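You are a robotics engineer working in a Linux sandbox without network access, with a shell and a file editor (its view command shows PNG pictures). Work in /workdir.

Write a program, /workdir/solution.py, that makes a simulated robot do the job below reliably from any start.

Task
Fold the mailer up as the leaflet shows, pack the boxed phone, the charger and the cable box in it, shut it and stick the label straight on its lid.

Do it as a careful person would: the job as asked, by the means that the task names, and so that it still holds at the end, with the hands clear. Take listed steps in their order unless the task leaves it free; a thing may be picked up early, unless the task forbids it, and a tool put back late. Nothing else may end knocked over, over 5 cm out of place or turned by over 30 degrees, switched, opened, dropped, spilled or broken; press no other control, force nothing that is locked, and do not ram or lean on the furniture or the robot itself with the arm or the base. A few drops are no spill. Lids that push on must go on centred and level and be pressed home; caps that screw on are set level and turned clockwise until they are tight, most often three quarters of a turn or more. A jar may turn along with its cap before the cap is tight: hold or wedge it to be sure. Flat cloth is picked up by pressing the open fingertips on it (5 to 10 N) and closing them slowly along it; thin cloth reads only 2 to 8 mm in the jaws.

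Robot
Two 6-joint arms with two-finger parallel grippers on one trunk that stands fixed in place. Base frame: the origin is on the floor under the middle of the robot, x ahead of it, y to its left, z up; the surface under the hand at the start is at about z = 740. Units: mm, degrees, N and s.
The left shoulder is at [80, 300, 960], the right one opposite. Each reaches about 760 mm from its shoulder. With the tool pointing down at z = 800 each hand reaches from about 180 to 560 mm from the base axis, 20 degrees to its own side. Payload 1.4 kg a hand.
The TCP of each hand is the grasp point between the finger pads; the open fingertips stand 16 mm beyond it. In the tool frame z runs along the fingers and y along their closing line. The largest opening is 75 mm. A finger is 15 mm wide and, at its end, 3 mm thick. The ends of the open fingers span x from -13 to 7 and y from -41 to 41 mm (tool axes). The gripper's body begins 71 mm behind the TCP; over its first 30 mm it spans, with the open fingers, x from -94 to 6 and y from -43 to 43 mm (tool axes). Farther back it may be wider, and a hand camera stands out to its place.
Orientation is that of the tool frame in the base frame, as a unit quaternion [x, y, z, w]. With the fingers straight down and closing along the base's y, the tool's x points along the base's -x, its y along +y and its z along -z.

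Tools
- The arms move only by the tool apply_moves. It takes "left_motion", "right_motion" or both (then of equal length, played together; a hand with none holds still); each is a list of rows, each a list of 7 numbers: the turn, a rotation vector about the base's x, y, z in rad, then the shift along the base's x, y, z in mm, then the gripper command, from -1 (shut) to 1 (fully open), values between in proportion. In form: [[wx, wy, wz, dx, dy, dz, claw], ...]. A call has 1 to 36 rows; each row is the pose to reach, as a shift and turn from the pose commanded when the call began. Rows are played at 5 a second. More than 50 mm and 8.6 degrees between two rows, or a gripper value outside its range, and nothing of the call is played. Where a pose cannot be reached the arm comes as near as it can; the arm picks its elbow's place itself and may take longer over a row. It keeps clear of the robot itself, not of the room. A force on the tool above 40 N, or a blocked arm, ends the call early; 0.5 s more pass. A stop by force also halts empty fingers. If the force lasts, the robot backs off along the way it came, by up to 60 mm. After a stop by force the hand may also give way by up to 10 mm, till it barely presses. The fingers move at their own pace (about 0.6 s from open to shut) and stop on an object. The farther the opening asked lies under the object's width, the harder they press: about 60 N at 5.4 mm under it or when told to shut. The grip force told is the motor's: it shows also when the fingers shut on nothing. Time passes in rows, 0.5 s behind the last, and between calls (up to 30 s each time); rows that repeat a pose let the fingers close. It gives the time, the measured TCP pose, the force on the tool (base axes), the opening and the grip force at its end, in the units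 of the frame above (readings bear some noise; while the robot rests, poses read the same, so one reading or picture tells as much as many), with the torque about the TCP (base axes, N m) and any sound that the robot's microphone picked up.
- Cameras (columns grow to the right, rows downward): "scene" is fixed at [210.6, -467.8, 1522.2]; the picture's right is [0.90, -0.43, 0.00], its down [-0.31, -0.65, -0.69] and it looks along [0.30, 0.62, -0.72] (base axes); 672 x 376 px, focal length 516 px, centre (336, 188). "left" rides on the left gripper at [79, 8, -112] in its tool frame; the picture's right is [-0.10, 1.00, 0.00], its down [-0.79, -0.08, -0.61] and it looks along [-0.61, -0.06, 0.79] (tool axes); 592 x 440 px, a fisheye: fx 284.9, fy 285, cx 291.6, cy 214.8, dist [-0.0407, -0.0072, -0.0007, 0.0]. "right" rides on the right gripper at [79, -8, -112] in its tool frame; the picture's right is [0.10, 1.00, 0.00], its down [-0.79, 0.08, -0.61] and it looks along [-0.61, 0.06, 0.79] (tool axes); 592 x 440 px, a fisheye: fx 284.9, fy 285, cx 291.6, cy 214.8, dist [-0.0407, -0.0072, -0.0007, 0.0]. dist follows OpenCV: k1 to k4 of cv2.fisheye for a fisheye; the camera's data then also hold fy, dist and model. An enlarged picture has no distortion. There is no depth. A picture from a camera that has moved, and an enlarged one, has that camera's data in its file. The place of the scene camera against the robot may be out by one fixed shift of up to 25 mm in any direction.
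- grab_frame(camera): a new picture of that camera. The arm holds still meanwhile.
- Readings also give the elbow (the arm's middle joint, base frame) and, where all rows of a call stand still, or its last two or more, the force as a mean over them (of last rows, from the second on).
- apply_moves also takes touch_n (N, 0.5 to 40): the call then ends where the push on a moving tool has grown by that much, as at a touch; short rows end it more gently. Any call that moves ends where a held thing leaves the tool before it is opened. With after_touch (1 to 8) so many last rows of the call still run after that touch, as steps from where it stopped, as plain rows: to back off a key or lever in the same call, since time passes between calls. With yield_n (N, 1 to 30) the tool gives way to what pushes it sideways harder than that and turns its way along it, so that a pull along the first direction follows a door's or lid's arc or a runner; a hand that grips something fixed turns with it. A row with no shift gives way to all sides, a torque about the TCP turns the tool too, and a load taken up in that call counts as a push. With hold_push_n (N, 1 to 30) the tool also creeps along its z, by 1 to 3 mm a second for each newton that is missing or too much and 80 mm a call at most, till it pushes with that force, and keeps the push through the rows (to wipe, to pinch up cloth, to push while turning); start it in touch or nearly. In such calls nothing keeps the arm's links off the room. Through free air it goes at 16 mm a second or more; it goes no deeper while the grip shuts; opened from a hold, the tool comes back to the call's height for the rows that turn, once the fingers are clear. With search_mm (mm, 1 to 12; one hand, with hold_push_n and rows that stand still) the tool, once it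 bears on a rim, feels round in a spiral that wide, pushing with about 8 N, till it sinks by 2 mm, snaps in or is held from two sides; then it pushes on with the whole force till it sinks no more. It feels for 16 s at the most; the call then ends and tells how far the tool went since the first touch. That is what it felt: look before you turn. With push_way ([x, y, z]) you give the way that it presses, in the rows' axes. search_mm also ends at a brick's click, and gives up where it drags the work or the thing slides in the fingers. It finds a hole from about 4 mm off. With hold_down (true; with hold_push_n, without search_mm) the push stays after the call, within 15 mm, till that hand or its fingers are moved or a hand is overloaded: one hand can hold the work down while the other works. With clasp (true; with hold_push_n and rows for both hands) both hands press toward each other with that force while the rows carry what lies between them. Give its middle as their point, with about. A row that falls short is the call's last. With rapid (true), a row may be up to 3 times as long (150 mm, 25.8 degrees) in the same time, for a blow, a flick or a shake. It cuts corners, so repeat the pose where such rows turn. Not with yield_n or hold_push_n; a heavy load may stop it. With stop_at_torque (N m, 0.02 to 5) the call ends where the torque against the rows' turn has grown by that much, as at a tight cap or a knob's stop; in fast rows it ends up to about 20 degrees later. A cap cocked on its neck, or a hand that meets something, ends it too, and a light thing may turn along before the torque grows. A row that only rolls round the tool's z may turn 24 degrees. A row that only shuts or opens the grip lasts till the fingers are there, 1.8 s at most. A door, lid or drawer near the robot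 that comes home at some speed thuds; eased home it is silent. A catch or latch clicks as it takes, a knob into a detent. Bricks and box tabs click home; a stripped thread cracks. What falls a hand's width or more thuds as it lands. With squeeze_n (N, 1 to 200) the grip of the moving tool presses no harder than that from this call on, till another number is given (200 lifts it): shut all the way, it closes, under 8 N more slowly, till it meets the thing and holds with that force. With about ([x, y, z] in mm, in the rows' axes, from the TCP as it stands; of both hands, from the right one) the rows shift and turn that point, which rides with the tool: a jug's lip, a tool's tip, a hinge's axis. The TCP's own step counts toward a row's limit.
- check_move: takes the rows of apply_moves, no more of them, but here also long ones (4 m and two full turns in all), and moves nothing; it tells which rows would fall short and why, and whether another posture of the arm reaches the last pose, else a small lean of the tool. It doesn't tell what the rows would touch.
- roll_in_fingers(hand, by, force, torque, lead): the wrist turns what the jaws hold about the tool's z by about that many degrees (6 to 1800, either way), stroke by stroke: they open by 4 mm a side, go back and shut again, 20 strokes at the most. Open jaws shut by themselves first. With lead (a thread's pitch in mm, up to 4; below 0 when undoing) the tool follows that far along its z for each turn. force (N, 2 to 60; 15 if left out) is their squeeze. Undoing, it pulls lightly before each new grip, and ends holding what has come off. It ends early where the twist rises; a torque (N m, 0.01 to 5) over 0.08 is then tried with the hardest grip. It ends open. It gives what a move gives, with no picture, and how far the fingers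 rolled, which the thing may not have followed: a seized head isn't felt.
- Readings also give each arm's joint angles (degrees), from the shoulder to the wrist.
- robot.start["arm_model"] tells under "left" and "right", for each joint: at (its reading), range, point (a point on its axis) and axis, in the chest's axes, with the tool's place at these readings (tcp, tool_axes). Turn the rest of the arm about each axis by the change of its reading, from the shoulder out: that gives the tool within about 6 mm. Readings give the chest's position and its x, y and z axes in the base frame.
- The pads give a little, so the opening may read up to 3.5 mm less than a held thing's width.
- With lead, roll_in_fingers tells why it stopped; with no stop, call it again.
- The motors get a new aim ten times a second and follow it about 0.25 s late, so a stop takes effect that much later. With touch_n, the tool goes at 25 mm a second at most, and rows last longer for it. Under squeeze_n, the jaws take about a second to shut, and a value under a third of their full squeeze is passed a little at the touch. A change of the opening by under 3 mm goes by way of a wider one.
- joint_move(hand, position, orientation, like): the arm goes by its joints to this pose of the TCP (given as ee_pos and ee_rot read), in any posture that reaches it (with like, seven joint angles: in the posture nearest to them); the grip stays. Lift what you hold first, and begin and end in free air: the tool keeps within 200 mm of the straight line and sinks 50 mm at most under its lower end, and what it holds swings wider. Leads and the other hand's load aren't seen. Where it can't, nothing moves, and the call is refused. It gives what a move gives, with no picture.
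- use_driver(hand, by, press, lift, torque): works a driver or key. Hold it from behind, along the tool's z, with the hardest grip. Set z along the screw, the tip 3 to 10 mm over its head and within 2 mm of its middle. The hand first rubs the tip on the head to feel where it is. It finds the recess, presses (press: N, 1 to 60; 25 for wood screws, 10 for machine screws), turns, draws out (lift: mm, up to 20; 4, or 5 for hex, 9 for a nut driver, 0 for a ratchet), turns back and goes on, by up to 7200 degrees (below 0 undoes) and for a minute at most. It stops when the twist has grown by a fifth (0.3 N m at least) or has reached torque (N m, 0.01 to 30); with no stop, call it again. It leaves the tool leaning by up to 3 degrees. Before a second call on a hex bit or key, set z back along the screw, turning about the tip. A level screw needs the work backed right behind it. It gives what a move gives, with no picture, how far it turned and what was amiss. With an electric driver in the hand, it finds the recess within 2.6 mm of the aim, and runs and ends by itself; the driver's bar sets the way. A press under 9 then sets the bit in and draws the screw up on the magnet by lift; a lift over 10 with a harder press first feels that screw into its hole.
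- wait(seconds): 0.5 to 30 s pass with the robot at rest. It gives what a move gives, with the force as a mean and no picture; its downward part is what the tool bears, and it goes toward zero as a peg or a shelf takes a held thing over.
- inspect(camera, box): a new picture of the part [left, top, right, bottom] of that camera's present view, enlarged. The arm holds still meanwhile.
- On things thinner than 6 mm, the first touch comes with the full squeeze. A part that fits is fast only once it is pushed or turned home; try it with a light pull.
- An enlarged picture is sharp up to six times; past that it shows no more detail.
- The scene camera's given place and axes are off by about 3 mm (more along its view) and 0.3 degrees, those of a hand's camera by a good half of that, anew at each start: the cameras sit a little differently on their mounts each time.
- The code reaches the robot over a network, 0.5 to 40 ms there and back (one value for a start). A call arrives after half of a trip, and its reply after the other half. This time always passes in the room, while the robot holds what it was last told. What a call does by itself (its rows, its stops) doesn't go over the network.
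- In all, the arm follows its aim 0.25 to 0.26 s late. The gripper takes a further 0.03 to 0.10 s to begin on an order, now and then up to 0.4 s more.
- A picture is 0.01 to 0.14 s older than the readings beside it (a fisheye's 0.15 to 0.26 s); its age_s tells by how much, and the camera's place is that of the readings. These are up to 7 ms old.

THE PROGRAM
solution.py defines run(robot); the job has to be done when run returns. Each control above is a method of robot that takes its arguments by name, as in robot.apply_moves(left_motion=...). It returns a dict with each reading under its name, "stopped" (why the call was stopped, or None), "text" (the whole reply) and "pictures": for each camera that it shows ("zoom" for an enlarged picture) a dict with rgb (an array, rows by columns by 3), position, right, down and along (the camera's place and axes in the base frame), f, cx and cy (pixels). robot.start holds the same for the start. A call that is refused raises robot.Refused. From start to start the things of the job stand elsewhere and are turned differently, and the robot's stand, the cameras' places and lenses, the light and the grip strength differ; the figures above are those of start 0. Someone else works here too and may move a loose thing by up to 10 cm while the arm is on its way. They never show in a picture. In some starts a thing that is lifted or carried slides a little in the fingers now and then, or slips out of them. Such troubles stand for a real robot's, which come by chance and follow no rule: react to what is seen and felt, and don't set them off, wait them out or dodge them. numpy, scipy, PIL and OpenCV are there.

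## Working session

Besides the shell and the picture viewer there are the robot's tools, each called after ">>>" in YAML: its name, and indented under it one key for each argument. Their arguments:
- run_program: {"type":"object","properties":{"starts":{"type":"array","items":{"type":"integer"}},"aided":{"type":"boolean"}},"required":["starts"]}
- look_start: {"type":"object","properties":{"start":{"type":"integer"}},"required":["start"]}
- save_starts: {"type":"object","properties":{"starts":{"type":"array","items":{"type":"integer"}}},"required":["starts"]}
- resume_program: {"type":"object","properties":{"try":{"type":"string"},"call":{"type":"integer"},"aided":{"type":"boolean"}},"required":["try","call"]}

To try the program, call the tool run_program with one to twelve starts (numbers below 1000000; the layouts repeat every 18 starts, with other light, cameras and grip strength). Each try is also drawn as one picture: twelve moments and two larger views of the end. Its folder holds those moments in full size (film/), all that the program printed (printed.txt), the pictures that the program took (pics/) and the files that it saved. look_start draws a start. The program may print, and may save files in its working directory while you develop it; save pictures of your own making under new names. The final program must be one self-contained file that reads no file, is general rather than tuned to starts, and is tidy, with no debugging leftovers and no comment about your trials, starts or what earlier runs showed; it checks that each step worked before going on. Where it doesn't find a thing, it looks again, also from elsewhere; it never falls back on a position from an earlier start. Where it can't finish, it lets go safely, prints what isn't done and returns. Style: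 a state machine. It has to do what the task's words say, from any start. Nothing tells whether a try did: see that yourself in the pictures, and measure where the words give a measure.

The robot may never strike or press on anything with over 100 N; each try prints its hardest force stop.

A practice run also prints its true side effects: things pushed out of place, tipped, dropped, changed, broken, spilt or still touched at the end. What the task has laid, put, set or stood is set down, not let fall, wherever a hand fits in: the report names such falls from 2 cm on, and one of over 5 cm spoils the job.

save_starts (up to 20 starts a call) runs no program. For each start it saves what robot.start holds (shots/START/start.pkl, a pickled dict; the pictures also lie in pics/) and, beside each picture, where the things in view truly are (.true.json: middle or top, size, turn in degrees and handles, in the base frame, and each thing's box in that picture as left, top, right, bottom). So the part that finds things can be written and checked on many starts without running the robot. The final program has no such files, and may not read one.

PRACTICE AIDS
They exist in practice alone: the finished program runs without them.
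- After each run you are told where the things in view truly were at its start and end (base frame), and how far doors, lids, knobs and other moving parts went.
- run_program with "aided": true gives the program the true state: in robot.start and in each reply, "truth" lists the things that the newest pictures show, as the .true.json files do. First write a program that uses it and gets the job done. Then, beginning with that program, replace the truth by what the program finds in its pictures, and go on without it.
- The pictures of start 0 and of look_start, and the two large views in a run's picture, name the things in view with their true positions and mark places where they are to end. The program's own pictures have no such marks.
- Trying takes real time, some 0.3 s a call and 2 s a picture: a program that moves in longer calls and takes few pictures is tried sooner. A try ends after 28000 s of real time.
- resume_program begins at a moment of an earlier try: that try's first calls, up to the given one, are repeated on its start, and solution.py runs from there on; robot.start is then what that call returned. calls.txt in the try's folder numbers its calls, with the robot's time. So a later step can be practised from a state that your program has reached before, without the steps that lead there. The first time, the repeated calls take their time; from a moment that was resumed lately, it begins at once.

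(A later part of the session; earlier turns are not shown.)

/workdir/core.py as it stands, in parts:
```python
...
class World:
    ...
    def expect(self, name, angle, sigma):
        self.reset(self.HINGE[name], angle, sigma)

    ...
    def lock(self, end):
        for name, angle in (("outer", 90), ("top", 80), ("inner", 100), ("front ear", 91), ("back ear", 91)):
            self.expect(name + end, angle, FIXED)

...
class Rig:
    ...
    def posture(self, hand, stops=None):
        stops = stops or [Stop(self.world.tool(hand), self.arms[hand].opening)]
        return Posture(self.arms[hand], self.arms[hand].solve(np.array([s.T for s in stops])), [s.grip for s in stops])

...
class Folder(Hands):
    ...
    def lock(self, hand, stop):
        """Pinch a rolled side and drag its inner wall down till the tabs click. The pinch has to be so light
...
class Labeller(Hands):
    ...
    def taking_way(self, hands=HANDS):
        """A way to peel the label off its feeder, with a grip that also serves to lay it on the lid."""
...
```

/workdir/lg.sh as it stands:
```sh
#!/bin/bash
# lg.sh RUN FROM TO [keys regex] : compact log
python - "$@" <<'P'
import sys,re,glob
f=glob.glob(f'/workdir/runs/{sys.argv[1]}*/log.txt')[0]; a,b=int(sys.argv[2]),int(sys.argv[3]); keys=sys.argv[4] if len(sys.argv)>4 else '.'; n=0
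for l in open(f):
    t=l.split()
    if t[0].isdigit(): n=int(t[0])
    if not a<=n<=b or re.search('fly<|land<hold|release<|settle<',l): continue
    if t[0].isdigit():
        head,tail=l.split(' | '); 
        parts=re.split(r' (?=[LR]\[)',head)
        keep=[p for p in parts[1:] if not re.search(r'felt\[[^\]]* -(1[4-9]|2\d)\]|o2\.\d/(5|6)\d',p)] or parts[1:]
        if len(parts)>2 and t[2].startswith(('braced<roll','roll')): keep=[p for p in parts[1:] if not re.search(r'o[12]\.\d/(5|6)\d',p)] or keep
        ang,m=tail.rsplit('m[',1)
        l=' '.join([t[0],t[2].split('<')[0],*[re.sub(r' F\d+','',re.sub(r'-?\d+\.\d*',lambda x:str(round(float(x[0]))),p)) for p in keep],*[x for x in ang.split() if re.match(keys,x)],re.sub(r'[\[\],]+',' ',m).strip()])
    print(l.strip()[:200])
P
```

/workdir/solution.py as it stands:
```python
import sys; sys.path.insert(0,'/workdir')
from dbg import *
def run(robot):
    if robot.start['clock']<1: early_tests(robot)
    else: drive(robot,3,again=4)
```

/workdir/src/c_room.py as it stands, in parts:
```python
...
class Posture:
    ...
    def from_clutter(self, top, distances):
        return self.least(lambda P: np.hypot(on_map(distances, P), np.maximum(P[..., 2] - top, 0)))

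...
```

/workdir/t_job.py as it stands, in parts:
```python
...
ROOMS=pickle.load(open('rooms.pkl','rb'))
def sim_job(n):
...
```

>>> run_program:
  starts: [9,12,14,3,16,6]
  aided: true

```text
start 9: the program ran to its end; ended at 66 s after 52 calls; force stops 0; side effects: wm cable is still touched; picture: runs/089_start9/film.png
truly, at the start (base frame, mm): mailer middle [514.0, 127.0, 741.0], turned 69.0 degrees; boxed phone middle [287.0, 347.0, 750.0], turned -106.0 degrees; mailer inside top [510.0, 129.0, 743.0], turned 69.0 degrees; charger middle [438.0, 386.0, 753.0], turned -54.0 degrees; cable box middle [720.0, 365.0, 749.0], turned 127.0 degrees; label middle [255.0, -258.0, 815.0], turned -81.0 degrees; mailer left lid wing middle [313.0, 91.0, 741.0], turned to 0.0 degrees (shut 90.0, open 0.0); mailer left back ear middle [391.0, 48.0, 741.0], turned to 0.0 degrees (shut 90.0, open 0.0); mailer left inner wall middle [444.0, -51.0, 741.0], turned to 0.0 degrees (shut 90.0, open 0.0); mailer left wall top middle [456.0, -21.0, 741.0], turned to 0.0 degrees (shut 90.0, open 0.0); label feeder middle [295.0, -251.0, 777.0], turned -81.0 degrees; mailer left outer wall middle [468.0, 10.0, 741.0], turned to -0.0 degrees (shut 90.0, open 0.0); mailer tuck flap middle [277.0, 220.0, 741.0], turned to -0.0 degrees (shut 90.0, open 0.0); mailer right lid wing middle [391.0, 290.0, 741.0], turned to 0.0 degrees (shut 90.0, open 0.0); mailer lid middle [353.0, 190.0, 741.0], turned to -0.0 degrees (shut 90.0, open 0.0); mailer back wall middle [432.0, 159.0, 741.0], turned to -0.0 degrees (shut 90.0, open 0.0)
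truly, at the end (base frame, mm): mailer middle [514.0, 127.0, 741.0], turned 69.0 degrees; boxed phone middle [287.0, 347.0, 750.0], turned -106.0 degrees; mailer inside top [510.0, 129.0, 743.0], turned 69.0 degrees; charger middle [438.0, 386.0, 753.0], turned -54.0 degrees; cable box middle [666.0, 360.0, 822.0], turned 126.0 degrees; label middle [255.0, -258.0, 815.0], turned -81.0 degrees; mailer right inner wall middle [583.0, 305.0, 741.0], turned to 0.0 degrees (shut 90.0, open 0.0); mailer right wall top middle [572.0, 275.0, 741.0], turned to 0.0 degrees (shut 90.0, open 0.0); mailer right front ear middle [637.0, 206.0, 741.0], turned to -0.0 degrees (shut 90.0, open 0.0); mailer right outer wall middle [560.0, 245.0, 741.0], turned to -0.0 degrees (shut 90.0, open 0.0); air blower middle [257.0, -398.0, 797.0], turned -90.0 degrees; label feeder middle [295.0, -251.0, 777.0], turned -81.0 degrees; dust brush middle [257.0, -464.0, 780.0], turned -90.0 degrees; mailer right back ear middle [477.0, 269.0, 741.0], turned to 0.0 degrees (shut 90.0, open 0.0); spray bottle middle [257.0, -530.0, 796.0], turned -90.0 degrees; yellow cloth middle [389.0, -447.0, 760.0], its own corners [[459.0, -484.0, 749.0], [385.0, -447.0, 741.0], [330.0, -459.0, 757.0], [365.0, -388.0, 752.0]], 19% lying open
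truly, parts that move: mailer left lid wing turns from 90 (shut) to 0 (open) degrees: 0 at the start, 0 to 0 on the way, 0 at the end; mailer left back ear turns from 90 (shut) to 0 (open) degrees: 0 at the start, 0 to 0 on the way, 0 at the end; mailer left inner wall turns from 90 (shut) to 0 (open) degrees: 0 at the start, 0 to 0 on the way, 0 at the end; mailer left wall top turns from 90 (shut) to 0 (open) degrees: 0 at the start, 0 to 0 on the way, 0 at the end; mailer left outer wall turns from 90 (shut) to 0 (open) degrees: -0 at the start, -0 to -0 on the way, -0 at the end; mailer tuck flap turns from 90 (shut) to 0 (open) degrees: -0 at the start, -0 to -0 on the way, -0 at the end; mailer right lid wing turns from 90 (shut) to 0 (open) degrees: 0 at the start, 0 to 0 on the way, 0 at the end; mailer lid turns from 90 (shut) to 0 (open) degrees: -0 at the start, -0 to -0 on the way, -0 at the end
fetch cable box 17 [720 365 749 127   0] for [663. 373. 749.] -> [669 362 749 127   0] seen [-54. 669. 370.] 32
 took 33.3
STOPPED 45 stopped in row 2 (left hand): the force on the tool changed by as much as was asked; the commanded pose now lies on the row's line, as far along as the tool got
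cable box the left arm cannot reach [673. 370. 852.] 46
label the label is out of reach 49
label the label is out of reach 52

start 12: the program ran to its end; ended at 125 s after 77 calls; force stops 1, the hardest at 40 N; side effects: wm label feed is still touched; wm cable was dropped, not set down; cable box was let fall 8 cm into its place; picture: runs/089_start12/film.png
truly, at the start (base frame, mm): mailer middle [263.0, 167.0, 741.0], turned -84.0 degrees; boxed phone middle [473.0, 369.0, 750.0], turned -78.0 degrees; mailer inside top [267.0, 167.0, 743.0], turned -84.0 degrees; charger middle [415.0, 500.0, 753.0], turned 158.0 degrees; cable box middle [643.0, 395.0, 749.0], turned 166.0 degrees; label middle [227.0, -164.0, 815.0], turned -118.0 degrees; mailer right outer wall middle [276.0, 42.0, 741.0], turned to -0.0 degrees (shut 90.0, open 0.0); mailer right wall top middle [279.0, 9.0, 741.0], turned to 0.0 degrees (shut 90.0, open 0.0); mailer right inner wall middle [282.0, -23.0, 741.0], turned to 0.0 degrees (shut 90.0, open 0.0); mailer left back ear middle [337.0, 293.0, 741.0], turned to 0.0 degrees (shut 90.0, open 0.0); mailer right front ear middle [190.0, 41.0, 741.0], turned to -0.0 degrees (shut 90.0, open 0.0); mailer left inner wall middle [244.0, 357.0, 741.0], turned to 0.0 degrees (shut 90.0, open 0.0); mailer right back ear middle [360.0, 58.0, 741.0], turned to 0.0 degrees (shut 90.0, open 0.0); mailer left wall top middle [248.0, 325.0, 741.0], turned to 0.0 degrees (shut 90.0, open 0.0); mailer left outer wall middle [251.0, 292.0, 741.0], turned to -0.0 degrees (shut 90.0, open 0.0); mailer left lid wing middle [425.0, 290.0, 741.0], turned to 0.0 degrees (shut 90.0, open 0.0)
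truly, at the end (base frame, mm): mailer middle [258.0, 164.0, 742.0], turned -85.0 degrees; boxed phone middle [473.0, 369.0, 750.0], turned -78.0 degrees; mailer inside top [262.0, 164.0, 743.0], turned -85.0 degrees; charger middle [415.0, 500.0, 753.0], turned 158.0 degrees; cable box middle [538.0, 300.0, 751.0], turned 164.0 degrees; label middle [227.0, -164.0, 815.0], turned -118.0 degrees; label feeder middle [263.0, -183.0, 777.0], turned -118.0 degrees; air blower middle [207.0, -348.0, 797.0], turned -90.0 degrees; mailer right inner wall middle [274.0, -27.0, 742.0], turned to -0.0 degrees (shut 90.0, open 0.0); mailer right wall top middle [271.0, 6.0, 742.0], turned to -0.0 degrees (shut 90.0, open 0.0); yellow cloth middle [339.0, -397.0, 760.0], its own corners [[409.0, -434.0, 749.0], [335.0, -397.0, 741.0], [280.0, -409.0, 757.0], [315.0, -338.0, 752.0]], 19% lying open; dust brush middle [207.0, -414.0, 780.0], turned -90.0 degrees; mailer right outer wall middle [268.0, 38.0, 742.0], turned to 0.0 degrees (shut 90.0, open 0.0); mailer right front ear middle [182.0, 39.0, 742.0], turned to 0.0 degrees (shut 90.0, open 0.0); mailer right back ear middle [353.0, 53.0, 742.0], turned to 0.0 degrees (shut 90.0, open 0.0); spray bottle middle [207.0, -480.0, 796.0], turned -90.0 degrees
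truly, parts that move: mailer right outer wall turns from 90 (shut) to 0 (open) degrees: -0 at the start, -0 to -0 on the way, 0 at the end; mailer right wall top turns from 90 (shut) to 0 (open) degrees: 0 at the start, 0 to 0 on the way, -0 at the end; mailer right inner wall turns from 90 (shut) to 0 (open) degrees: 0 at the start, 0 to 0 on the way, -0 at the end; mailer left back ear turns from 90 (shut) to 0 (open) degrees: 0 at the start, 0 to 0 on the way, 0 at the end; mailer right front ear turns from 90 (shut) to 0 (open) degrees: -0 at the start, -0 to -0 on the way, 0 at the end; mailer left inner wall turns from 90 (shut) to 0 (open) degrees: 0 at the start, 0 to 0 on the way, 0 at the end; mailer right back ear turns from 90 (shut) to 0 (open) degrees: 0 at the start, 0 to 0 on the way, 0 at the end; mailer left wall top turns from 90 (shut) to 0 (open) degrees: 0 at the start, 0 to 0 on the way, -0 at the end
fetch cable box 14 [643 395 749 166   0] for [632. 282. 749.] -> [613 297 749 164   0] seen [-18. 637. 278.] 32
fetch cable box 14 [613 297 749 164   0] for [583. 287. 749.] -> [542 301 749 162   0] seen [-20. 564. 280.] 42
 took 33.1
STOPPED 51 stopped in row 2 (left hand): the force on the tool changed by as much as was asked; the commanded pose now lies on the row's line, as far along as the tool got
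label right 16.0 tip[317. -79. 68.] az160 tilt31 x[ 0.7 -0.5 0.5] -> tip[317. -78. 159.] az160 tilt31 x[ 0.7 -0.5 0.5] 16 [ 227 -164  815 -118    0] seen [-119.  220. -164.] 60
 taken 0.0 [ 227 -164  815 -118    0] 67
 held [-91. 397. -26.] 924.0 seen False true [ 227 -164  815 -118    0] 70
label right 10.1 tip[345. -47. 74.] az33 tilt42 x[-0.7 0.7 0.2] -> tip[334. -64. 159.] az33 tilt42 x[-0.7 0.7 0.2] 6 [ 227 -164  815 -118    0] seen [  60.  221. -170.] 75
STOPPED 76 stopped in row 6 (right hand): the force on the tool passed its limit at 40 N (the readings are from after the stop); the commanded pose is now the measured one
label the move was stopped in row 6 (right hand): the force on the tool passed its limit at 40 N (the readings are from after the stop); the commanded pose is now the measured one 77

start 14: the program ran to its end; ended at 24 s after 26 calls; force stops 0; side effects: none; picture: runs/089_start14/film.png
truly, at the start (base frame, mm): mailer middle [352.0, -63.0, 741.0], turned 14.0 degrees; boxed phone middle [299.0, 326.0, 750.0], turned -86.0 degrees; mailer inside top [351.0, -59.0, 743.0], turned 14.0 degrees; charger middle [501.0, 255.0, 753.0], turned -21.0 degrees; cable box middle [525.0, 396.0, 749.0], turned -116.0 degrees; label middle [224.0, -308.0, 815.0], turned -119.0 degrees; mailer front wall middle [373.0, -147.0, 741.0], turned to 0.0 degrees (shut 90.0, open 0.0); mailer left outer wall middle [229.0, -93.0, 741.0], turned to -0.0 degrees (shut 90.0, open 0.0); mailer left front ear middle [257.0, -174.0, 741.0], turned to -0.0 degrees (shut 90.0, open 0.0); mailer left wall top middle [198.0, -101.0, 741.0], turned to -0.0 degrees (shut 90.0, open 0.0); mailer tuck flap middle [291.0, 184.0, 741.0],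 turned to -0.0 degrees (shut 90.0, open 0.0); mailer back wall middle [331.0, 22.0, 741.0], turned to -0.0 degrees (shut 90.0, open 0.0); mailer left back ear middle [216.0, -8.0, 741.0], turned to 0.0 degrees (shut 90.0, open 0.0); mailer left inner wall middle [166.0, -108.0, 741.0], turned to 0.0 degrees (shut 90.0, open 0.0); mailer right front ear middle [487.0, -117.0, 741.0], turned to -0.0 degrees (shut 90.0, open 0.0); mailer lid middle [310.0, 105.0, 741.0], turned to -0.0 degrees (shut 90.0, open 0.0)
truly, at the end (base frame, mm): mailer middle [352.0, -63.0, 741.0], turned 14.0 degrees; boxed phone middle [299.0, 326.0, 750.0], turned -86.0 degrees; mailer inside top [351.0, -59.0, 743.0], turned 14.0 degrees; charger middle [501.0, 255.0, 753.0], turned -21.0 degrees; cable box middle [525.0, 396.0, 749.0], turned -116.0 degrees; label middle [224.0, -308.0, 815.0], turned -119.0 degrees; mailer back wall middle [331.0, 22.0, 741.0], turned to -0.0 degrees (shut 90.0, open 0.0); mailer right back ear middle [446.0, 49.0, 741.0], turned to 0.0 degrees (shut 90.0, open 0.0); mailer right lid wing middle [414.0, 131.0, 741.0], turned to 0.0 degrees (shut 90.0, open 0.0); mailer lid middle [310.0, 105.0, 741.0], turned to -0.0 degrees (shut 90.0, open 0.0); mailer right outer wall middle [474.0, -32.0, 741.0], turned to -0.0 degrees (shut 90.0, open 0.0); label feeder middle [260.0, -328.0, 777.0], turned -119.0 degrees; mailer right wall top middle [506.0, -24.0, 741.0], turned to 0.0 degrees (shut 90.0, open 0.0); mailer tuck flap middle [291.0, 184.0, 741.0], turned to -0.0 degrees (shut 90.0, open 0.0); air blower middle [207.0, -448.0, 797.0], turned -90.0 degrees; mailer right inner wall middle [537.0, -17.0, 741.0], turned to 0.0 degrees (shut 90.0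, open 0.0)
truly, parts that move: mailer front wall turns from 90 (shut) to 0 (open) degrees: 0 at the start, 0 to 0 on the way, 0 at the end; mailer left outer wall turns from 90 (shut) to 0 (open) degrees: -0 at the start, -0 to -0 on the way, -0 at the end; mailer left front ear turns from 90 (shut) to 0 (open) degrees: -0 at the start, -0 to -0 on the way, -0 at the end; mailer left wall top turns from 90 (shut) to 0 (open) degrees: -0 at the start, -0 to -0 on the way, -0 at the end; mailer tuck flap turns from 90 (shut) to 0 (open) degrees: -0 at the start, -0 to -0 on the way, -0 at the end; mailer back wall turns from 90 (shut) to 0 (open) degrees: -0 at the start, -0 to -0 on the way, -0 at the end; mailer left back ear turns from 90 (shut) to 0 (open) degrees: 0 at the start, 0 to 0 on the way, 0 at the end; mailer left inner wall turns from 90 (shut) to 0 (open) degrees: 0 at the start, 0 to 0 on the way, 0 at the end
label the label is out of reach 23
label the label is out of reach 26

start 3: the program ran to its end; ended at 54 s after 36 calls; force stops 0; side effects: wm label is still touched; picture: runs/089_start3/film.png
truly, at the start (base frame, mm): mailer middle [318.0, 62.0, 741.0], turned -132.0 degrees; boxed phone middle [343.0, 277.0, 750.0], turned -75.0 degrees; mailer inside top [321.0, 60.0, 743.0], turned -132.0 degrees; charger middle [567.0, 153.0, 753.0], turned 17.0 degrees; cable box middle [552.0, 239.0, 749.0], turned 54.0 degrees; label middle [305.0, -404.0, 815.0], turned -71.0 degrees; mailer right back ear middle [302.0, -83.0, 741.0], turned to 0.0 degrees (shut 90.0, open 0.0); mailer right lid wing middle [374.0, -133.0, 741.0], turned to 0.0 degrees (shut 90.0, open 0.0); mailer right outer wall middle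 [233.0, -31.0, 741.0], turned to -0.0 degrees (shut 90.0, open 0.0); mailer right wall top middle [211.0, -55.0, 741.0], turned to 0.0 degrees (shut 90.0, open 0.0); mailer back wall middle [383.0, 4.0, 741.0], turned to -0.0 degrees (shut 90.0, open 0.0); mailer right inner wall middle [189.0, -79.0, 741.0], turned to 0.0 degrees (shut 90.0, open 0.0); mailer lid middle [446.0, -54.0, 741.0], turned to -0.0 degrees (shut 90.0, open 0.0); mailer left front ear middle [334.0, 208.0, 741.0], turned to -0.0 degrees (shut 90.0, open 0.0); mailer tuck flap middle [506.0, -109.0, 741.0], turned to -0.0 degrees (shut 90.0, open 0.0); mailer right front ear middle [175.0, 33.0, 741.0], turned to -0.0 degrees (shut 90.0, open 0.0)
truly, at the end (base frame, mm): mailer middle [318.0, 62.0, 741.0], turned -132.0 degrees; boxed phone middle [343.0, 277.0, 750.0], turned -75.0 degrees; mailer inside top [321.0, 60.0, 743.0], turned -132.0 degrees; charger middle [567.0, 153.0, 753.0], turned 17.0 degrees; cable box middle [552.0, 239.0, 749.0], turned 54.0 degrees; label middle [377.0, -20.0, 924.0], turned 91.0 degrees; mailer back wall middle [383.0, 4.0, 741.0], turned to -0.0 degrees (shut 90.0, open 0.0); mailer lid middle [446.0, -54.0, 741.0], turned to -0.0 degrees (shut 90.0, open 0.0); mailer right lid wing middle [374.0, -133.0, 741.0], turned to 0.0 degrees (shut 90.0, open 0.0); mailer right back ear middle [302.0, -83.0, 741.0], turned to 0.0 degrees (shut 90.0, open 0.0); mailer tuck flap middle [506.0, -109.0, 741.0], turned to -0.0 degrees (shut 90.0, open 0.0); mailer left lid wing middle [518.0, 24.0, 741.0], turned to 0.0 degrees (shut 90.0, open 0.0); mailer left back ear middle [461.0, 92.0, 741.0], turned to 0.0 degrees (shut 90.0, open 0.0); mailer right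 outer wall middle [233.0, -31.0, 741.0], turned to -0.0 degrees (shut 90.0, open 0.0); mailer right wall top middle [211.0, -55.0, 741.0], turned to 0.0 degrees (shut 90.0, open 0.0); mailer left outer wall middle [403.0, 156.0, 741.0], turned to -0.0 degrees (shut 90.0, open 0.0)
truly, parts that move: mailer right back ear turns from 90 (shut) to 0 (open) degrees: 0 at the start, 0 to 0 on the way, 0 at the end; mailer right lid wing turns from 90 (shut) to 0 (open) degrees: 0 at the start, 0 to 0 on the way, 0 at the end; mailer right outer wall turns from 90 (shut) to 0 (open) degrees: -0 at the start, -0 to -0 on the way, -0 at the end; mailer right wall top turns from 90 (shut) to 0 (open) degrees: 0 at the start, 0 to 0 on the way, 0 at the end; mailer back wall turns from 90 (shut) to 0 (open) degrees: -0 at the start, -0 to -0 on the way, -0 at the end; mailer right inner wall turns from 90 (shut) to 0 (open) degrees: 0 at the start, 0 to 0 on the way, 0 at the end; mailer lid turns from 90 (shut) to 0 (open) degrees: -0 at the start, -0 to -0 on the way, -0 at the end; mailer left front ear turns from 90 (shut) to 0 (open) degrees: -0 at the start, -0 to -0 on the way, -0 at the end
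label right 23.8 tip[368. 296. 68.] az-109 tilt46 x[0.4 0.6 0.7] -> tip[368. 297. 158.] az-109 tilt46 x[0.4 0.6 0.7] 16 [ 305 -404  815  -71    0] seen [ -72.  300. -406.] 25
 taken 0.4 [ 298 -405  887  -71   81] 32
 held [ 90. 363. -21.] 905.0 seen [ 92. 375. -20.] true [377 -20 924  91  54] 36

start 16: the program ran to its end; ended at 158 s after 105 calls; force stops 1, the hardest at 40 N; side effects: wm label is still touched; wm phone was dropped, not set down; boxed phone was let fall 6 cm into its place; picture: runs/089_start16/film.png
truly, at the start (base frame, mm): mailer middle [467.0, 133.0, 741.0], turned -100.0 degrees; boxed phone middle [614.0, 490.0, 750.0], turned -148.0 degrees; mailer inside top [471.0, 132.0, 743.0], turned -100.0 degrees; charger middle [382.0, 364.0, 753.0], turned -105.0 degrees; cable box middle [728.0, 330.0, 749.0], turned 109.0 degrees; label middle [566.0, -164.0, 815.0], turned -86.0 degrees; mailer left front ear middle [403.0, 264.0, 741.0], turned to -0.0 degrees (shut 90.0, open 0.0); mailer right front ear middle [362.0, 31.0, 741.0], turned to -0.0 degrees (shut 90.0, open 0.0); mailer front wall middle [382.0, 148.0, 741.0], turned to 0.0 degrees (shut 90.0, open 0.0); mailer right inner wall middle [434.0, -55.0, 741.0], turned to 0.0 degrees (shut 90.0, open 0.0); mailer left outer wall middle [489.0, 257.0, 741.0], turned to -0.0 degrees (shut 90.0, open 0.0); mailer right wall top middle [440.0, -24.0, 741.0], turned to 0.0 degrees (shut 90.0, open 0.0); mailer left wall top middle [494.0, 289.0, 741.0], turned to 0.0 degrees (shut 90.0, open 0.0); mailer right outer wall middle [446.0, 9.0, 741.0], turned to -0.0 degrees (shut 90.0, open 0.0); mailer left inner wall middle [500.0, 321.0, 741.0],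 turned to 0.0 degrees (shut 90.0, open 0.0); mailer left back ear middle [572.0, 235.0, 741.0], turned to 0.0 degrees (shut 90.0, open 0.0)
truly, at the end (base frame, mm): mailer middle [467.0, 133.0, 741.0], turned -100.0 degrees; boxed phone middle [479.0, 485.0, 750.0], turned -147.0 degrees; mailer inside top [471.0, 132.0, 743.0], turned -100.0 degrees; charger middle [382.0, 364.0, 753.0], turned -105.0 degrees; cable box middle [726.0, 329.0, 749.0], turned 109.0 degrees; label middle [390.0, -6.0, 888.0], turned -90.0 degrees; mailer right front ear middle [362.0, 31.0, 741.0], turned to -0.0 degrees (shut 90.0, open 0.0); mailer right wall top middle [440.0, -24.0, 741.0], turned to 0.0 degrees (shut 90.0, open 0.0); mailer right inner wall middle [434.0, -55.0, 741.0], turned to 0.0 degrees (shut 90.0, open 0.0); mailer right outer wall middle [446.0, 9.0, 741.0], turned to -0.0 degrees (shut 90.0, open 0.0); mailer front wall middle [382.0, 148.0, 741.0], turned to 0.0 degrees (shut 90.0, open 0.0); mailer right back ear middle [531.0, 2.0, 741.0], turned to 0.0 degrees (shut 90.0, open 0.0); mailer back wall middle [553.0, 118.0, 741.0], turned to -0.0 degrees (shut 90.0, open 0.0); mailer right lid wing middle [620.0, -2.0, 741.0], turned to 0.0 degrees (shut 90.0, open 0.0); label feeder middle [607.0, -161.0, 777.0], turned -86.0 degrees; mailer left front ear middle [403.0, 264.0, 741.0], turned to -0.0 degrees (shut 90.0, open 0.0)
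truly, parts that move: mailer left front ear turns from 90 (shut) to 0 (open) degrees: -0 at the start, -0 to -0 on the way, -0 at the end; mailer right front ear turns from 90 (shut) to 0 (open) degrees: -0 at the start, -0 to -0 on the way, -0 at the end; mailer front wall turns from 90 (shut) to 0 (open) degrees: 0 at the start, 0 to 0 on the way, 0 at the end; mailer right inner wall turns from 90 (shut) to 0 (open) degrees: 0 at the start, 0 to 0 on the way, 0 at the end; mailer left outer wall turns from 90 (shut) to 0 (open) degrees: -0 at the start, -0 to -0 on the way, -0 at the end; mailer right wall top turns from 90 (shut) to 0 (open) degrees: 0 at the start, 0 to 0 on the way, 0 at the end; mailer left wall top turns from 90 (shut) to 0 (open) degrees: 0 at the start, 0 to 0 on the way, 0 at the end; mailer right outer wall turns from 90 (shut) to 0 (open) degrees: -0 at the start, -0 to -0 on the way, -0 at the end
fetch phone 2 [ 614  490  750 -148    0] for [488. 481. 749.] -> [ 484  487  750 -148    0] seen [ 32. 483. 479.] 32
 took 55.6
STOPPED 41 stopped in row 2 (left hand): the force on the tool changed by as much as was asked; the commanded pose now lies on the row's line, as far along as the tool got
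fetch cable box 14 [728 330 749 109   0] for [686. 316. 748.] -> [726 329 749 109   0] seen [-71. 738. 322.] 57
STOPPED 66 stopped in row 8 (left hand): the force on the tool passed its limit at 40 N (the readings are from after the stop); the commanded pose is now the measured one
cable box the move was stopped in row 8 (left hand): the force on the tool passed its limit at 40 N (the readings are from after the stop); the commanded pose is now the measured one 67
label right 1.5 tip[285. 109. 73.] az-75 tilt69 x[ 1. 0.3 -0. ] -> tip[280. 129. 158.] az-75 tilt50 x[ 1. 0.3 -0. ] 6 [ 566 -164  815  -86    0] seen [ -87.  554. -171.] 77
 taken 0.0 [ 566 -164  815  -86    0] 84
 held [-90. 393. -15.] 891.0 seen False true [ 566 -164  815  -86    0] 87
label right 1.5 tip[290. 125. 73.] az-77 tilt70 x[ 1. 0.2 -0. ] -> tip[285. 145. 158.] az-77 tilt50 x[ 1. 0.2 -0. ] 6 [ 566 -164  815  -86    0] seen [ -87.  570. -177.] 95
 taken 0.3 [ 582 -163  876  -87   45] 102
 held [-90. 396. -16.] 894.0 seen [-90. 388.  -9.] true [390  -6 888 -90  37] 105

start 6: the program ran to its end; ended at 87 s after 59 calls; force stops 0; side effects: wm label is still touched; picture: runs/089_start6/film.png
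truly, at the start (base frame, mm): mailer middle [362.0, 18.0, 741.0], turned -87.0 degrees; boxed phone middle [376.0, 323.0, 750.0], turned 114.0 degrees; mailer inside top [366.0, 18.0, 743.0], turned -87.0 degrees; charger middle [692.0, 336.0, 753.0], turned -168.0 degrees; cable box middle [553.0, 329.0, 749.0], turned -134.0 degrees; label middle [394.0, -283.0, 815.0], turned -109.0 degrees; air blower middle [307.0, -448.0, 797.0], turned -90.0 degrees; dust brush middle [307.0, -514.0, 780.0], turned -90.0 degrees; spray bottle middle [307.0, -580.0, 796.0], turned -90.0 degrees; label feeder middle [433.0, -297.0, 777.0], turned -109.0 degrees; mailer left inner wall middle [352.0, 209.0, 741.0], turned to 0.0 degrees (shut 90.0, open 0.0); yellow cloth middle [439.0, -497.0, 760.0], its own corners [[509.0, -534.0, 749.0], [435.0, -497.0, 741.0], [380.0, -509.0, 757.0], [415.0, -438.0, 752.0]], 19% lying open; mailer left wall top middle [353.0, 176.0, 741.0], turned to 0.0 degrees (shut 90.0, open 0.0); mailer left front ear middle [270.0, 131.0, 741.0], turned to -0.0 degrees (shut 90.0, open 0.0); mailer left outer wall middle [355.0, 144.0, 741.0], turned to -0.0 degrees (shut 90.0, open 0.0); mailer left back ear middle [441.0, 141.0, 741.0], turned to 0.0 degrees (shut 90.0, open 0.0)
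truly, at the end (base frame, mm): mailer middle [362.0, 18.0, 741.0], turned -87.0 degrees; boxed phone middle [376.0, 323.0, 750.0], turned 114.0 degrees; mailer inside top [366.0, 18.0, 743.0], turned -87.0 degrees; charger middle [692.0, 336.0, 753.0], turned -168.0 degrees; cable box middle [553.0, 329.0, 749.0], turned -134.0 degrees; label middle [387.0, -17.0, 891.0], turned -91.0 degrees; mailer front wall middle [276.0, 13.0, 741.0], turned to 0.0 degrees (shut 90.0, open 0.0); mailer right outer wall middle [369.0, -108.0, 741.0], turned to -0.0 degrees (shut 90.0, open 0.0); mailer back wall middle [449.0, 23.0, 741.0], turned to -0.0 degrees (shut 90.0, open 0.0); mailer right front ear middle [283.0, -105.0, 741.0], turned to -0.0 degrees (shut 90.0, open 0.0); mailer right wall top middle [371.0, -141.0, 741.0], turned to 0.0 degrees (shut 90.0, open 0.0); mailer right back ear middle [454.0, -96.0, 741.0], turned to 0.0 degrees (shut 90.0, open 0.0); mailer left outer wall middle [355.0, 144.0, 741.0], turned to -0.0 degrees (shut 90.0, open 0.0); mailer right inner wall middle [373.0, -173.0, 741.0], turned to 0.0 degrees (shut 90.0, open 0.0); mailer left front ear middle [270.0, 131.0, 741.0], turned to -0.0 degrees (shut 90.0, open 0.0); mailer left back ear middle [441.0, 141.0, 741.0], turned to 0.0 degrees (shut 90.0, open 0.0)
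truly, parts that move: mailer left inner wall turns from 90 (shut) to 0 (open) degrees: 0 at the start, 0 to 0 on the way, 0 at the end; mailer left wall top turns from 90 (shut) to 0 (open) degrees: 0 at the start, 0 to 0 on the way, 0 at the end; mailer left front ear turns from 90 (shut) to 0 (open) degrees: -0 at the start, -0 to -0 on the way, -0 at the end; mailer left outer wall turns from 90 (shut) to 0 (open) degrees: -0 at the start, -0 to -0 on the way, -0 at the end; mailer left back ear turns from 90 (shut) to 0 (open) degrees: 0 at the start, 0 to 0 on the way, 0 at the end; mailer right front ear turns from 90 (shut) to 0 (open) degrees: -0 at the start, -0 to -0 on the way, -0 at the end; mailer right wall top turns from 90 (shut) to 0 (open) degrees: 0 at the start, 0 to 0 on the way, 0 at the end; mailer right inner wall turns from 90 (shut) to 0 (open) degrees: 0 at the start, 0 to 0 on the way, 0 at the end
fetch charger 11 [ 692  336  753 -168    0] for [557. 238. 752.] -> [ 692  336  753 -168    0] seen [ 44. 668. 315.] 41
charger the charger is out of reach 45
label right 2.0 tip[294. -15. 74.] az-129 tilt54 x[ 0.8 -0.5 0.2] -> tip[301. 4. 159.] az-130 tilt52 x[ 0.8 -0.5 0.2] 6 [ 394 -283  815 -109    0] seen [-108.  400. -285.] 50
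 taken 0.3 [ 404 -290  879 -110   45] 56
 held [-90. 394. -16.] 892.0 seen [-89. 380. -14.] true [387 -17 891 -91  37] 59
```

```bash
cd /workdir; for d in runs/088* runs/089*; do echo $d $(stat -c %y $d/solution.py | cut -c12-19) $(stat -c %y $d/log.txt | cut -c12-19); done
```

```text
runs/088_start8 10:18:09 10:24:32
runs/089_start12 10:27:03 10:31:38
runs/089_start14 10:27:04 10:28:38
runs/089_start16 10:28:12 10:33:02
runs/089_start3 10:28:15 10:30:51
runs/089_start6 10:27:02 10:30:55
runs/089_start9 10:27:04 10:30:04
```

```bash
cd /workdir; ./lg.sh 088_start8 408 450 'zzz' | cut -c1-170
```

```text
416 pack L[-252 283 28] e[1 -3 0] felt[0 0 -1] o64/0 377  32 -92  0
419 pack L[-252 285 11] e[1 -1 5] felt[0 1 -2] o64/0 377  32 -92  0
420 pack L[-252 288 10 ] e[1 2 5] felt[0 0 -1] o33/57 377  32 -92  0
421 pack L[-253 286 94] e[1 1 3] felt[0 0 -1] o33/57 377  32 -92  0
track 424  170/215 d[-0 -3 1]
425 put L[30 1 72] e[-2 -3 -2] felt[0 0 1] o33/57 377  32 -92  0
427 put L[32 5 54] e[0 0 17] felt[4 2 -7] o33/57 377  32 -92  0
428 put L[36 6 49] e[4 2 23] felt[5 3 -10] o32/57 377  32 -92  0
429 put L[32 -1 24 ] e[-1 -5 -2] felt[0 1 0] o43/0 377  32 -92  0
430 put L[32 6 98] e[0 2 -1] felt[0 0 0] o43/0 377  32 -92  0
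===== pack cable box
436 fetch L[27 1 55] e[0 -3 1] felt[0 0 -2] 377  32 -92  0
437 land L[27 2 53] e[1 -1 8] felt[0 1 -4] 377  32 -92  0
441 land L[27 3 51] e[1 -1 14] felt[0 1 -12] 377  32 -92  0
TEXT 442 ["left hand out of reach, approached as far as the arm can: row 16 (row 16: the arm would meet the robot's body; short by 9.0 mm and 0.0 degrees)"]
442 fetch L[42 -164 22] e[-9 -6 -15 ] felt[2 -2 1] 271  16 -106  0
443 fetch L[50 -152 85] e[-1 6 0] felt[1 0 1] 271  16 -106  0
===== pack cable box
TEXT 450 ['heard: thud, thud, thud']
```

View /workdir/runs/088_start8/film.png

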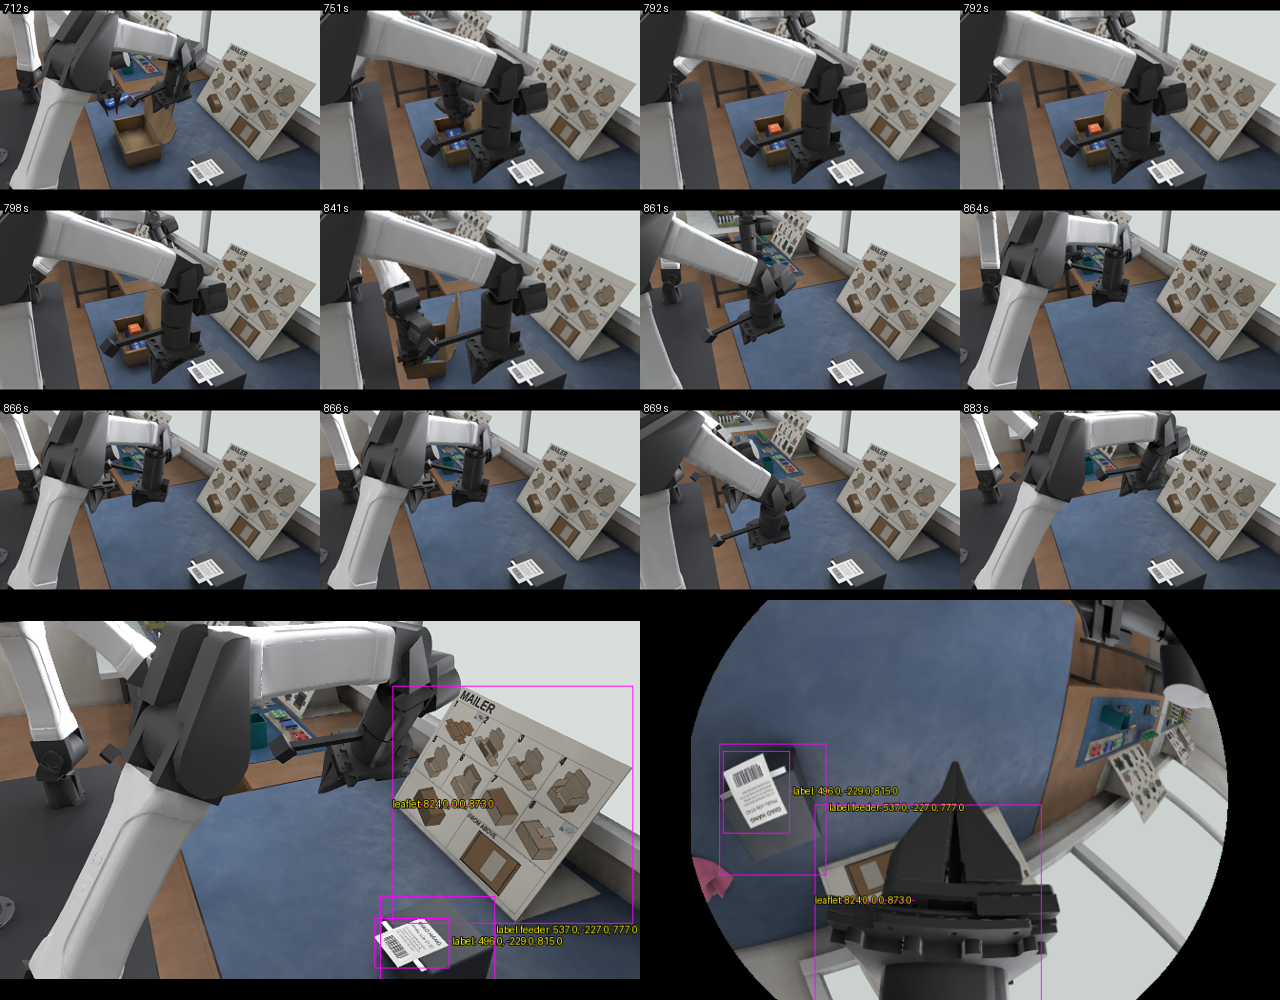

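```bash
cd /workdir && export OMP_NUM_THREADS=1
cat > t4.py <<'E'
from t_job import *
for n in (9,14,12,3):
  for dx in (0,-8):
    job=sim_job(n); w=job.world; rig=job.rig; lb=job.labeller
    w.x[30:33]=-90,385,40
    for k,v in dict(front=88,back=90,lid=91,flap=89,wingL=90,wingR=90).items(): w.expect(k,v,1)
    for e in SIGN: w.lock(e)
    for g in GOODS: del rig.boxes[g]
    for k in ('label','feeder'): rig.boxes[k][0][0,3]+=dx
    way=lb.taking_way(); print(n,dx,n in ROOMS,round(way.cost),len(way.stops),way.stops[-1].key,way.then and round(way.then.cost))
    if way.cost>25: why(job,way); print('    clutter',[int(way.posture.from_clutter(*l).min()) for l in rig.clutter])
E
python t4.py | cut -c1-220 | grep -v card; sed -n 1,200p src/c_room.py | grep -n "def search" -A34
```

```text
9 0 True 14 16 (1, 30) 3
9 -8 True 376 6 (1, 45) None
    left 375.8 tip[ 297. -168. 73.] az-138 tilt57 x[-0.8 0.3 -0.5] -> tip[ 294. -148. 158.] az-138 tilt57 x[-0.8 0.3 -0.5]
    margin [42. 45. 45. 45. 47. 47.] worst q [ 88.  40. 100. -11. 123. -26.] table 69.0 {'crossbar': -31, 'feeder': 6, 'label': 1}
    clutter [130, 128]
14 0 True 635 6 (-1, 45) 414
    right 634.7 tip[ 329. -184. 73.] az-175 tilt59 x[ 0.4 -0.8 0.5] -> tip[ 339. -166. 158.] az-175 tilt59 x[ 0.4 -0.8 0.5]
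    margin [16. 27. 27. 24. 18. 11.] worst q [ 44.  24. 126.  77. 132.  20.] table 35.0 {'crossbar': -3, 'feeder': 5, 'label': 0}
    clutter [134, 124]
14 -8 True 312 16 (-1, 30) None
    right 311.7 tip[ 340. -175. 68.] az165 tilt31 x[ 0.7 -0.5 0.5] -> tip[ 340. -175. 158.] az165 tilt31 x[ 0.7 -0.5 0.5]
    margin [28. 38. 38. 37. 36. 36. 35. 36. 36. 36. 36. 36. 36. 33. 24. 17.] worst q [ 32.   5. 128.  71. 110. -23.] table 69.0 {'crossbar': 5, 'feeder': -2, 'label': 0}
    clutter [111, 105]
12 0 False 312 16 (-1, 15) None
    right 311.6 tip[ 198. -166. 68.] az179 tilt17 x[ 0.8 -0.5 0.3] -> tip[ 198. -165. 159.] az179 tilt17 x[ 0.8 -0.5 0.3]
    margin [28. 38. 37. 35. 35. 34. 34. 34. 34. 34. 34. 34. 34. 32. 24. 17.] worst q [ 52.  12. 111.  71. 100.  -8.] table 77.0 {'crossbar': 5, 'feeder': -1, 'label': 0}
    clutter []
12 -8 False 334 6 (-1, 60) None
    left 334.3 tip[ 184. -188. 74.] az174 tilt69 x[ 0.2 -0.8 0.6] -> tip[ 194. -171. 159.] az174 tilt69 x[ 0.2 -0.8 0.6]
    margin [7. 3. 3. 4. 5. 4.] worst q [ 55.  48. 135. -66.  52. 115.] table 13.0 {'crossbar': -9, 'feeder': 0, 'label': 1}
    clutter []
3 0 True 20 16 (1, 45) 12
3 -8 True 20 16 (1, 45) 12
140:def search(cost, bounds, rng, count, rival=np.inf, known=()):
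141-    """Random search within bounds, beside points known from before, narrowed round the best finds unless these are far
142-    worse than a rival's cost. cost(x) gives a cost and a result; the best such pair is returned, and its x."""
143-    low, high = np.array(bounds, float).T
144-    found = []
145-    for spread, keep in ((None, 0), (0.18, 6), (0.09, 4), (0.04, 2)):
146-        if spread is None:
147-            tried = np.array([*known, *rng.uniform(low, high, (count, len(low)))])
148-        elif found[0][0] > rival + 2 * PROHIBITIVE:
149-            break
150-        else:
151-            seeds = np.array([x for _, _, x in found[:keep]])
152-            tried = seeds[rng.integers(keep, size=count // 2)] + rng.normal(size=(count // 2, len(low))) * spread * (high - low)
153-        found += [(*cost(x), x) for x in np.clip(tried, low, high)]
154-        found.sort(key=lambda item: item[0])
155-    return found[0]
156-
157-
158-def find_path(start, goal, free, low, high, rng):
159-    """Joint angles to pass through from start to goal, by two growing trees. free(a, b) tests a straight piece."""
160-    if free(start, goal):
161-        return [goal]
162-    trees = [[(start, None)], [(goal, None)]]
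163-    for attempt in range(600):
164-        grown, other = trees[attempt % 2], trees[1 - attempt % 2]
165-        aim = np.clip(start + (goal - start) * rng.uniform() + rng.normal(size=6) * vec(20, 20, 20, 25, 25, 35), low, high)
166-        near = min(grown, key=lambda node: np.linalg.norm(node[0] - aim))
167-        aim = near[0] + (aim - near[0]) * min(1, rng.uniform(10, 40) / np.linalg.norm(aim - near[0]))
168-        if not free(near[0], aim):
169-            continue
170-        grown.append((aim, near))
171-        link = min(other, key=lambda node: np.linalg.norm(node[0] - aim))
172-        if free(aim, link[0]):
173-            halves = []
174-            for node in (grown[-1], link):
```

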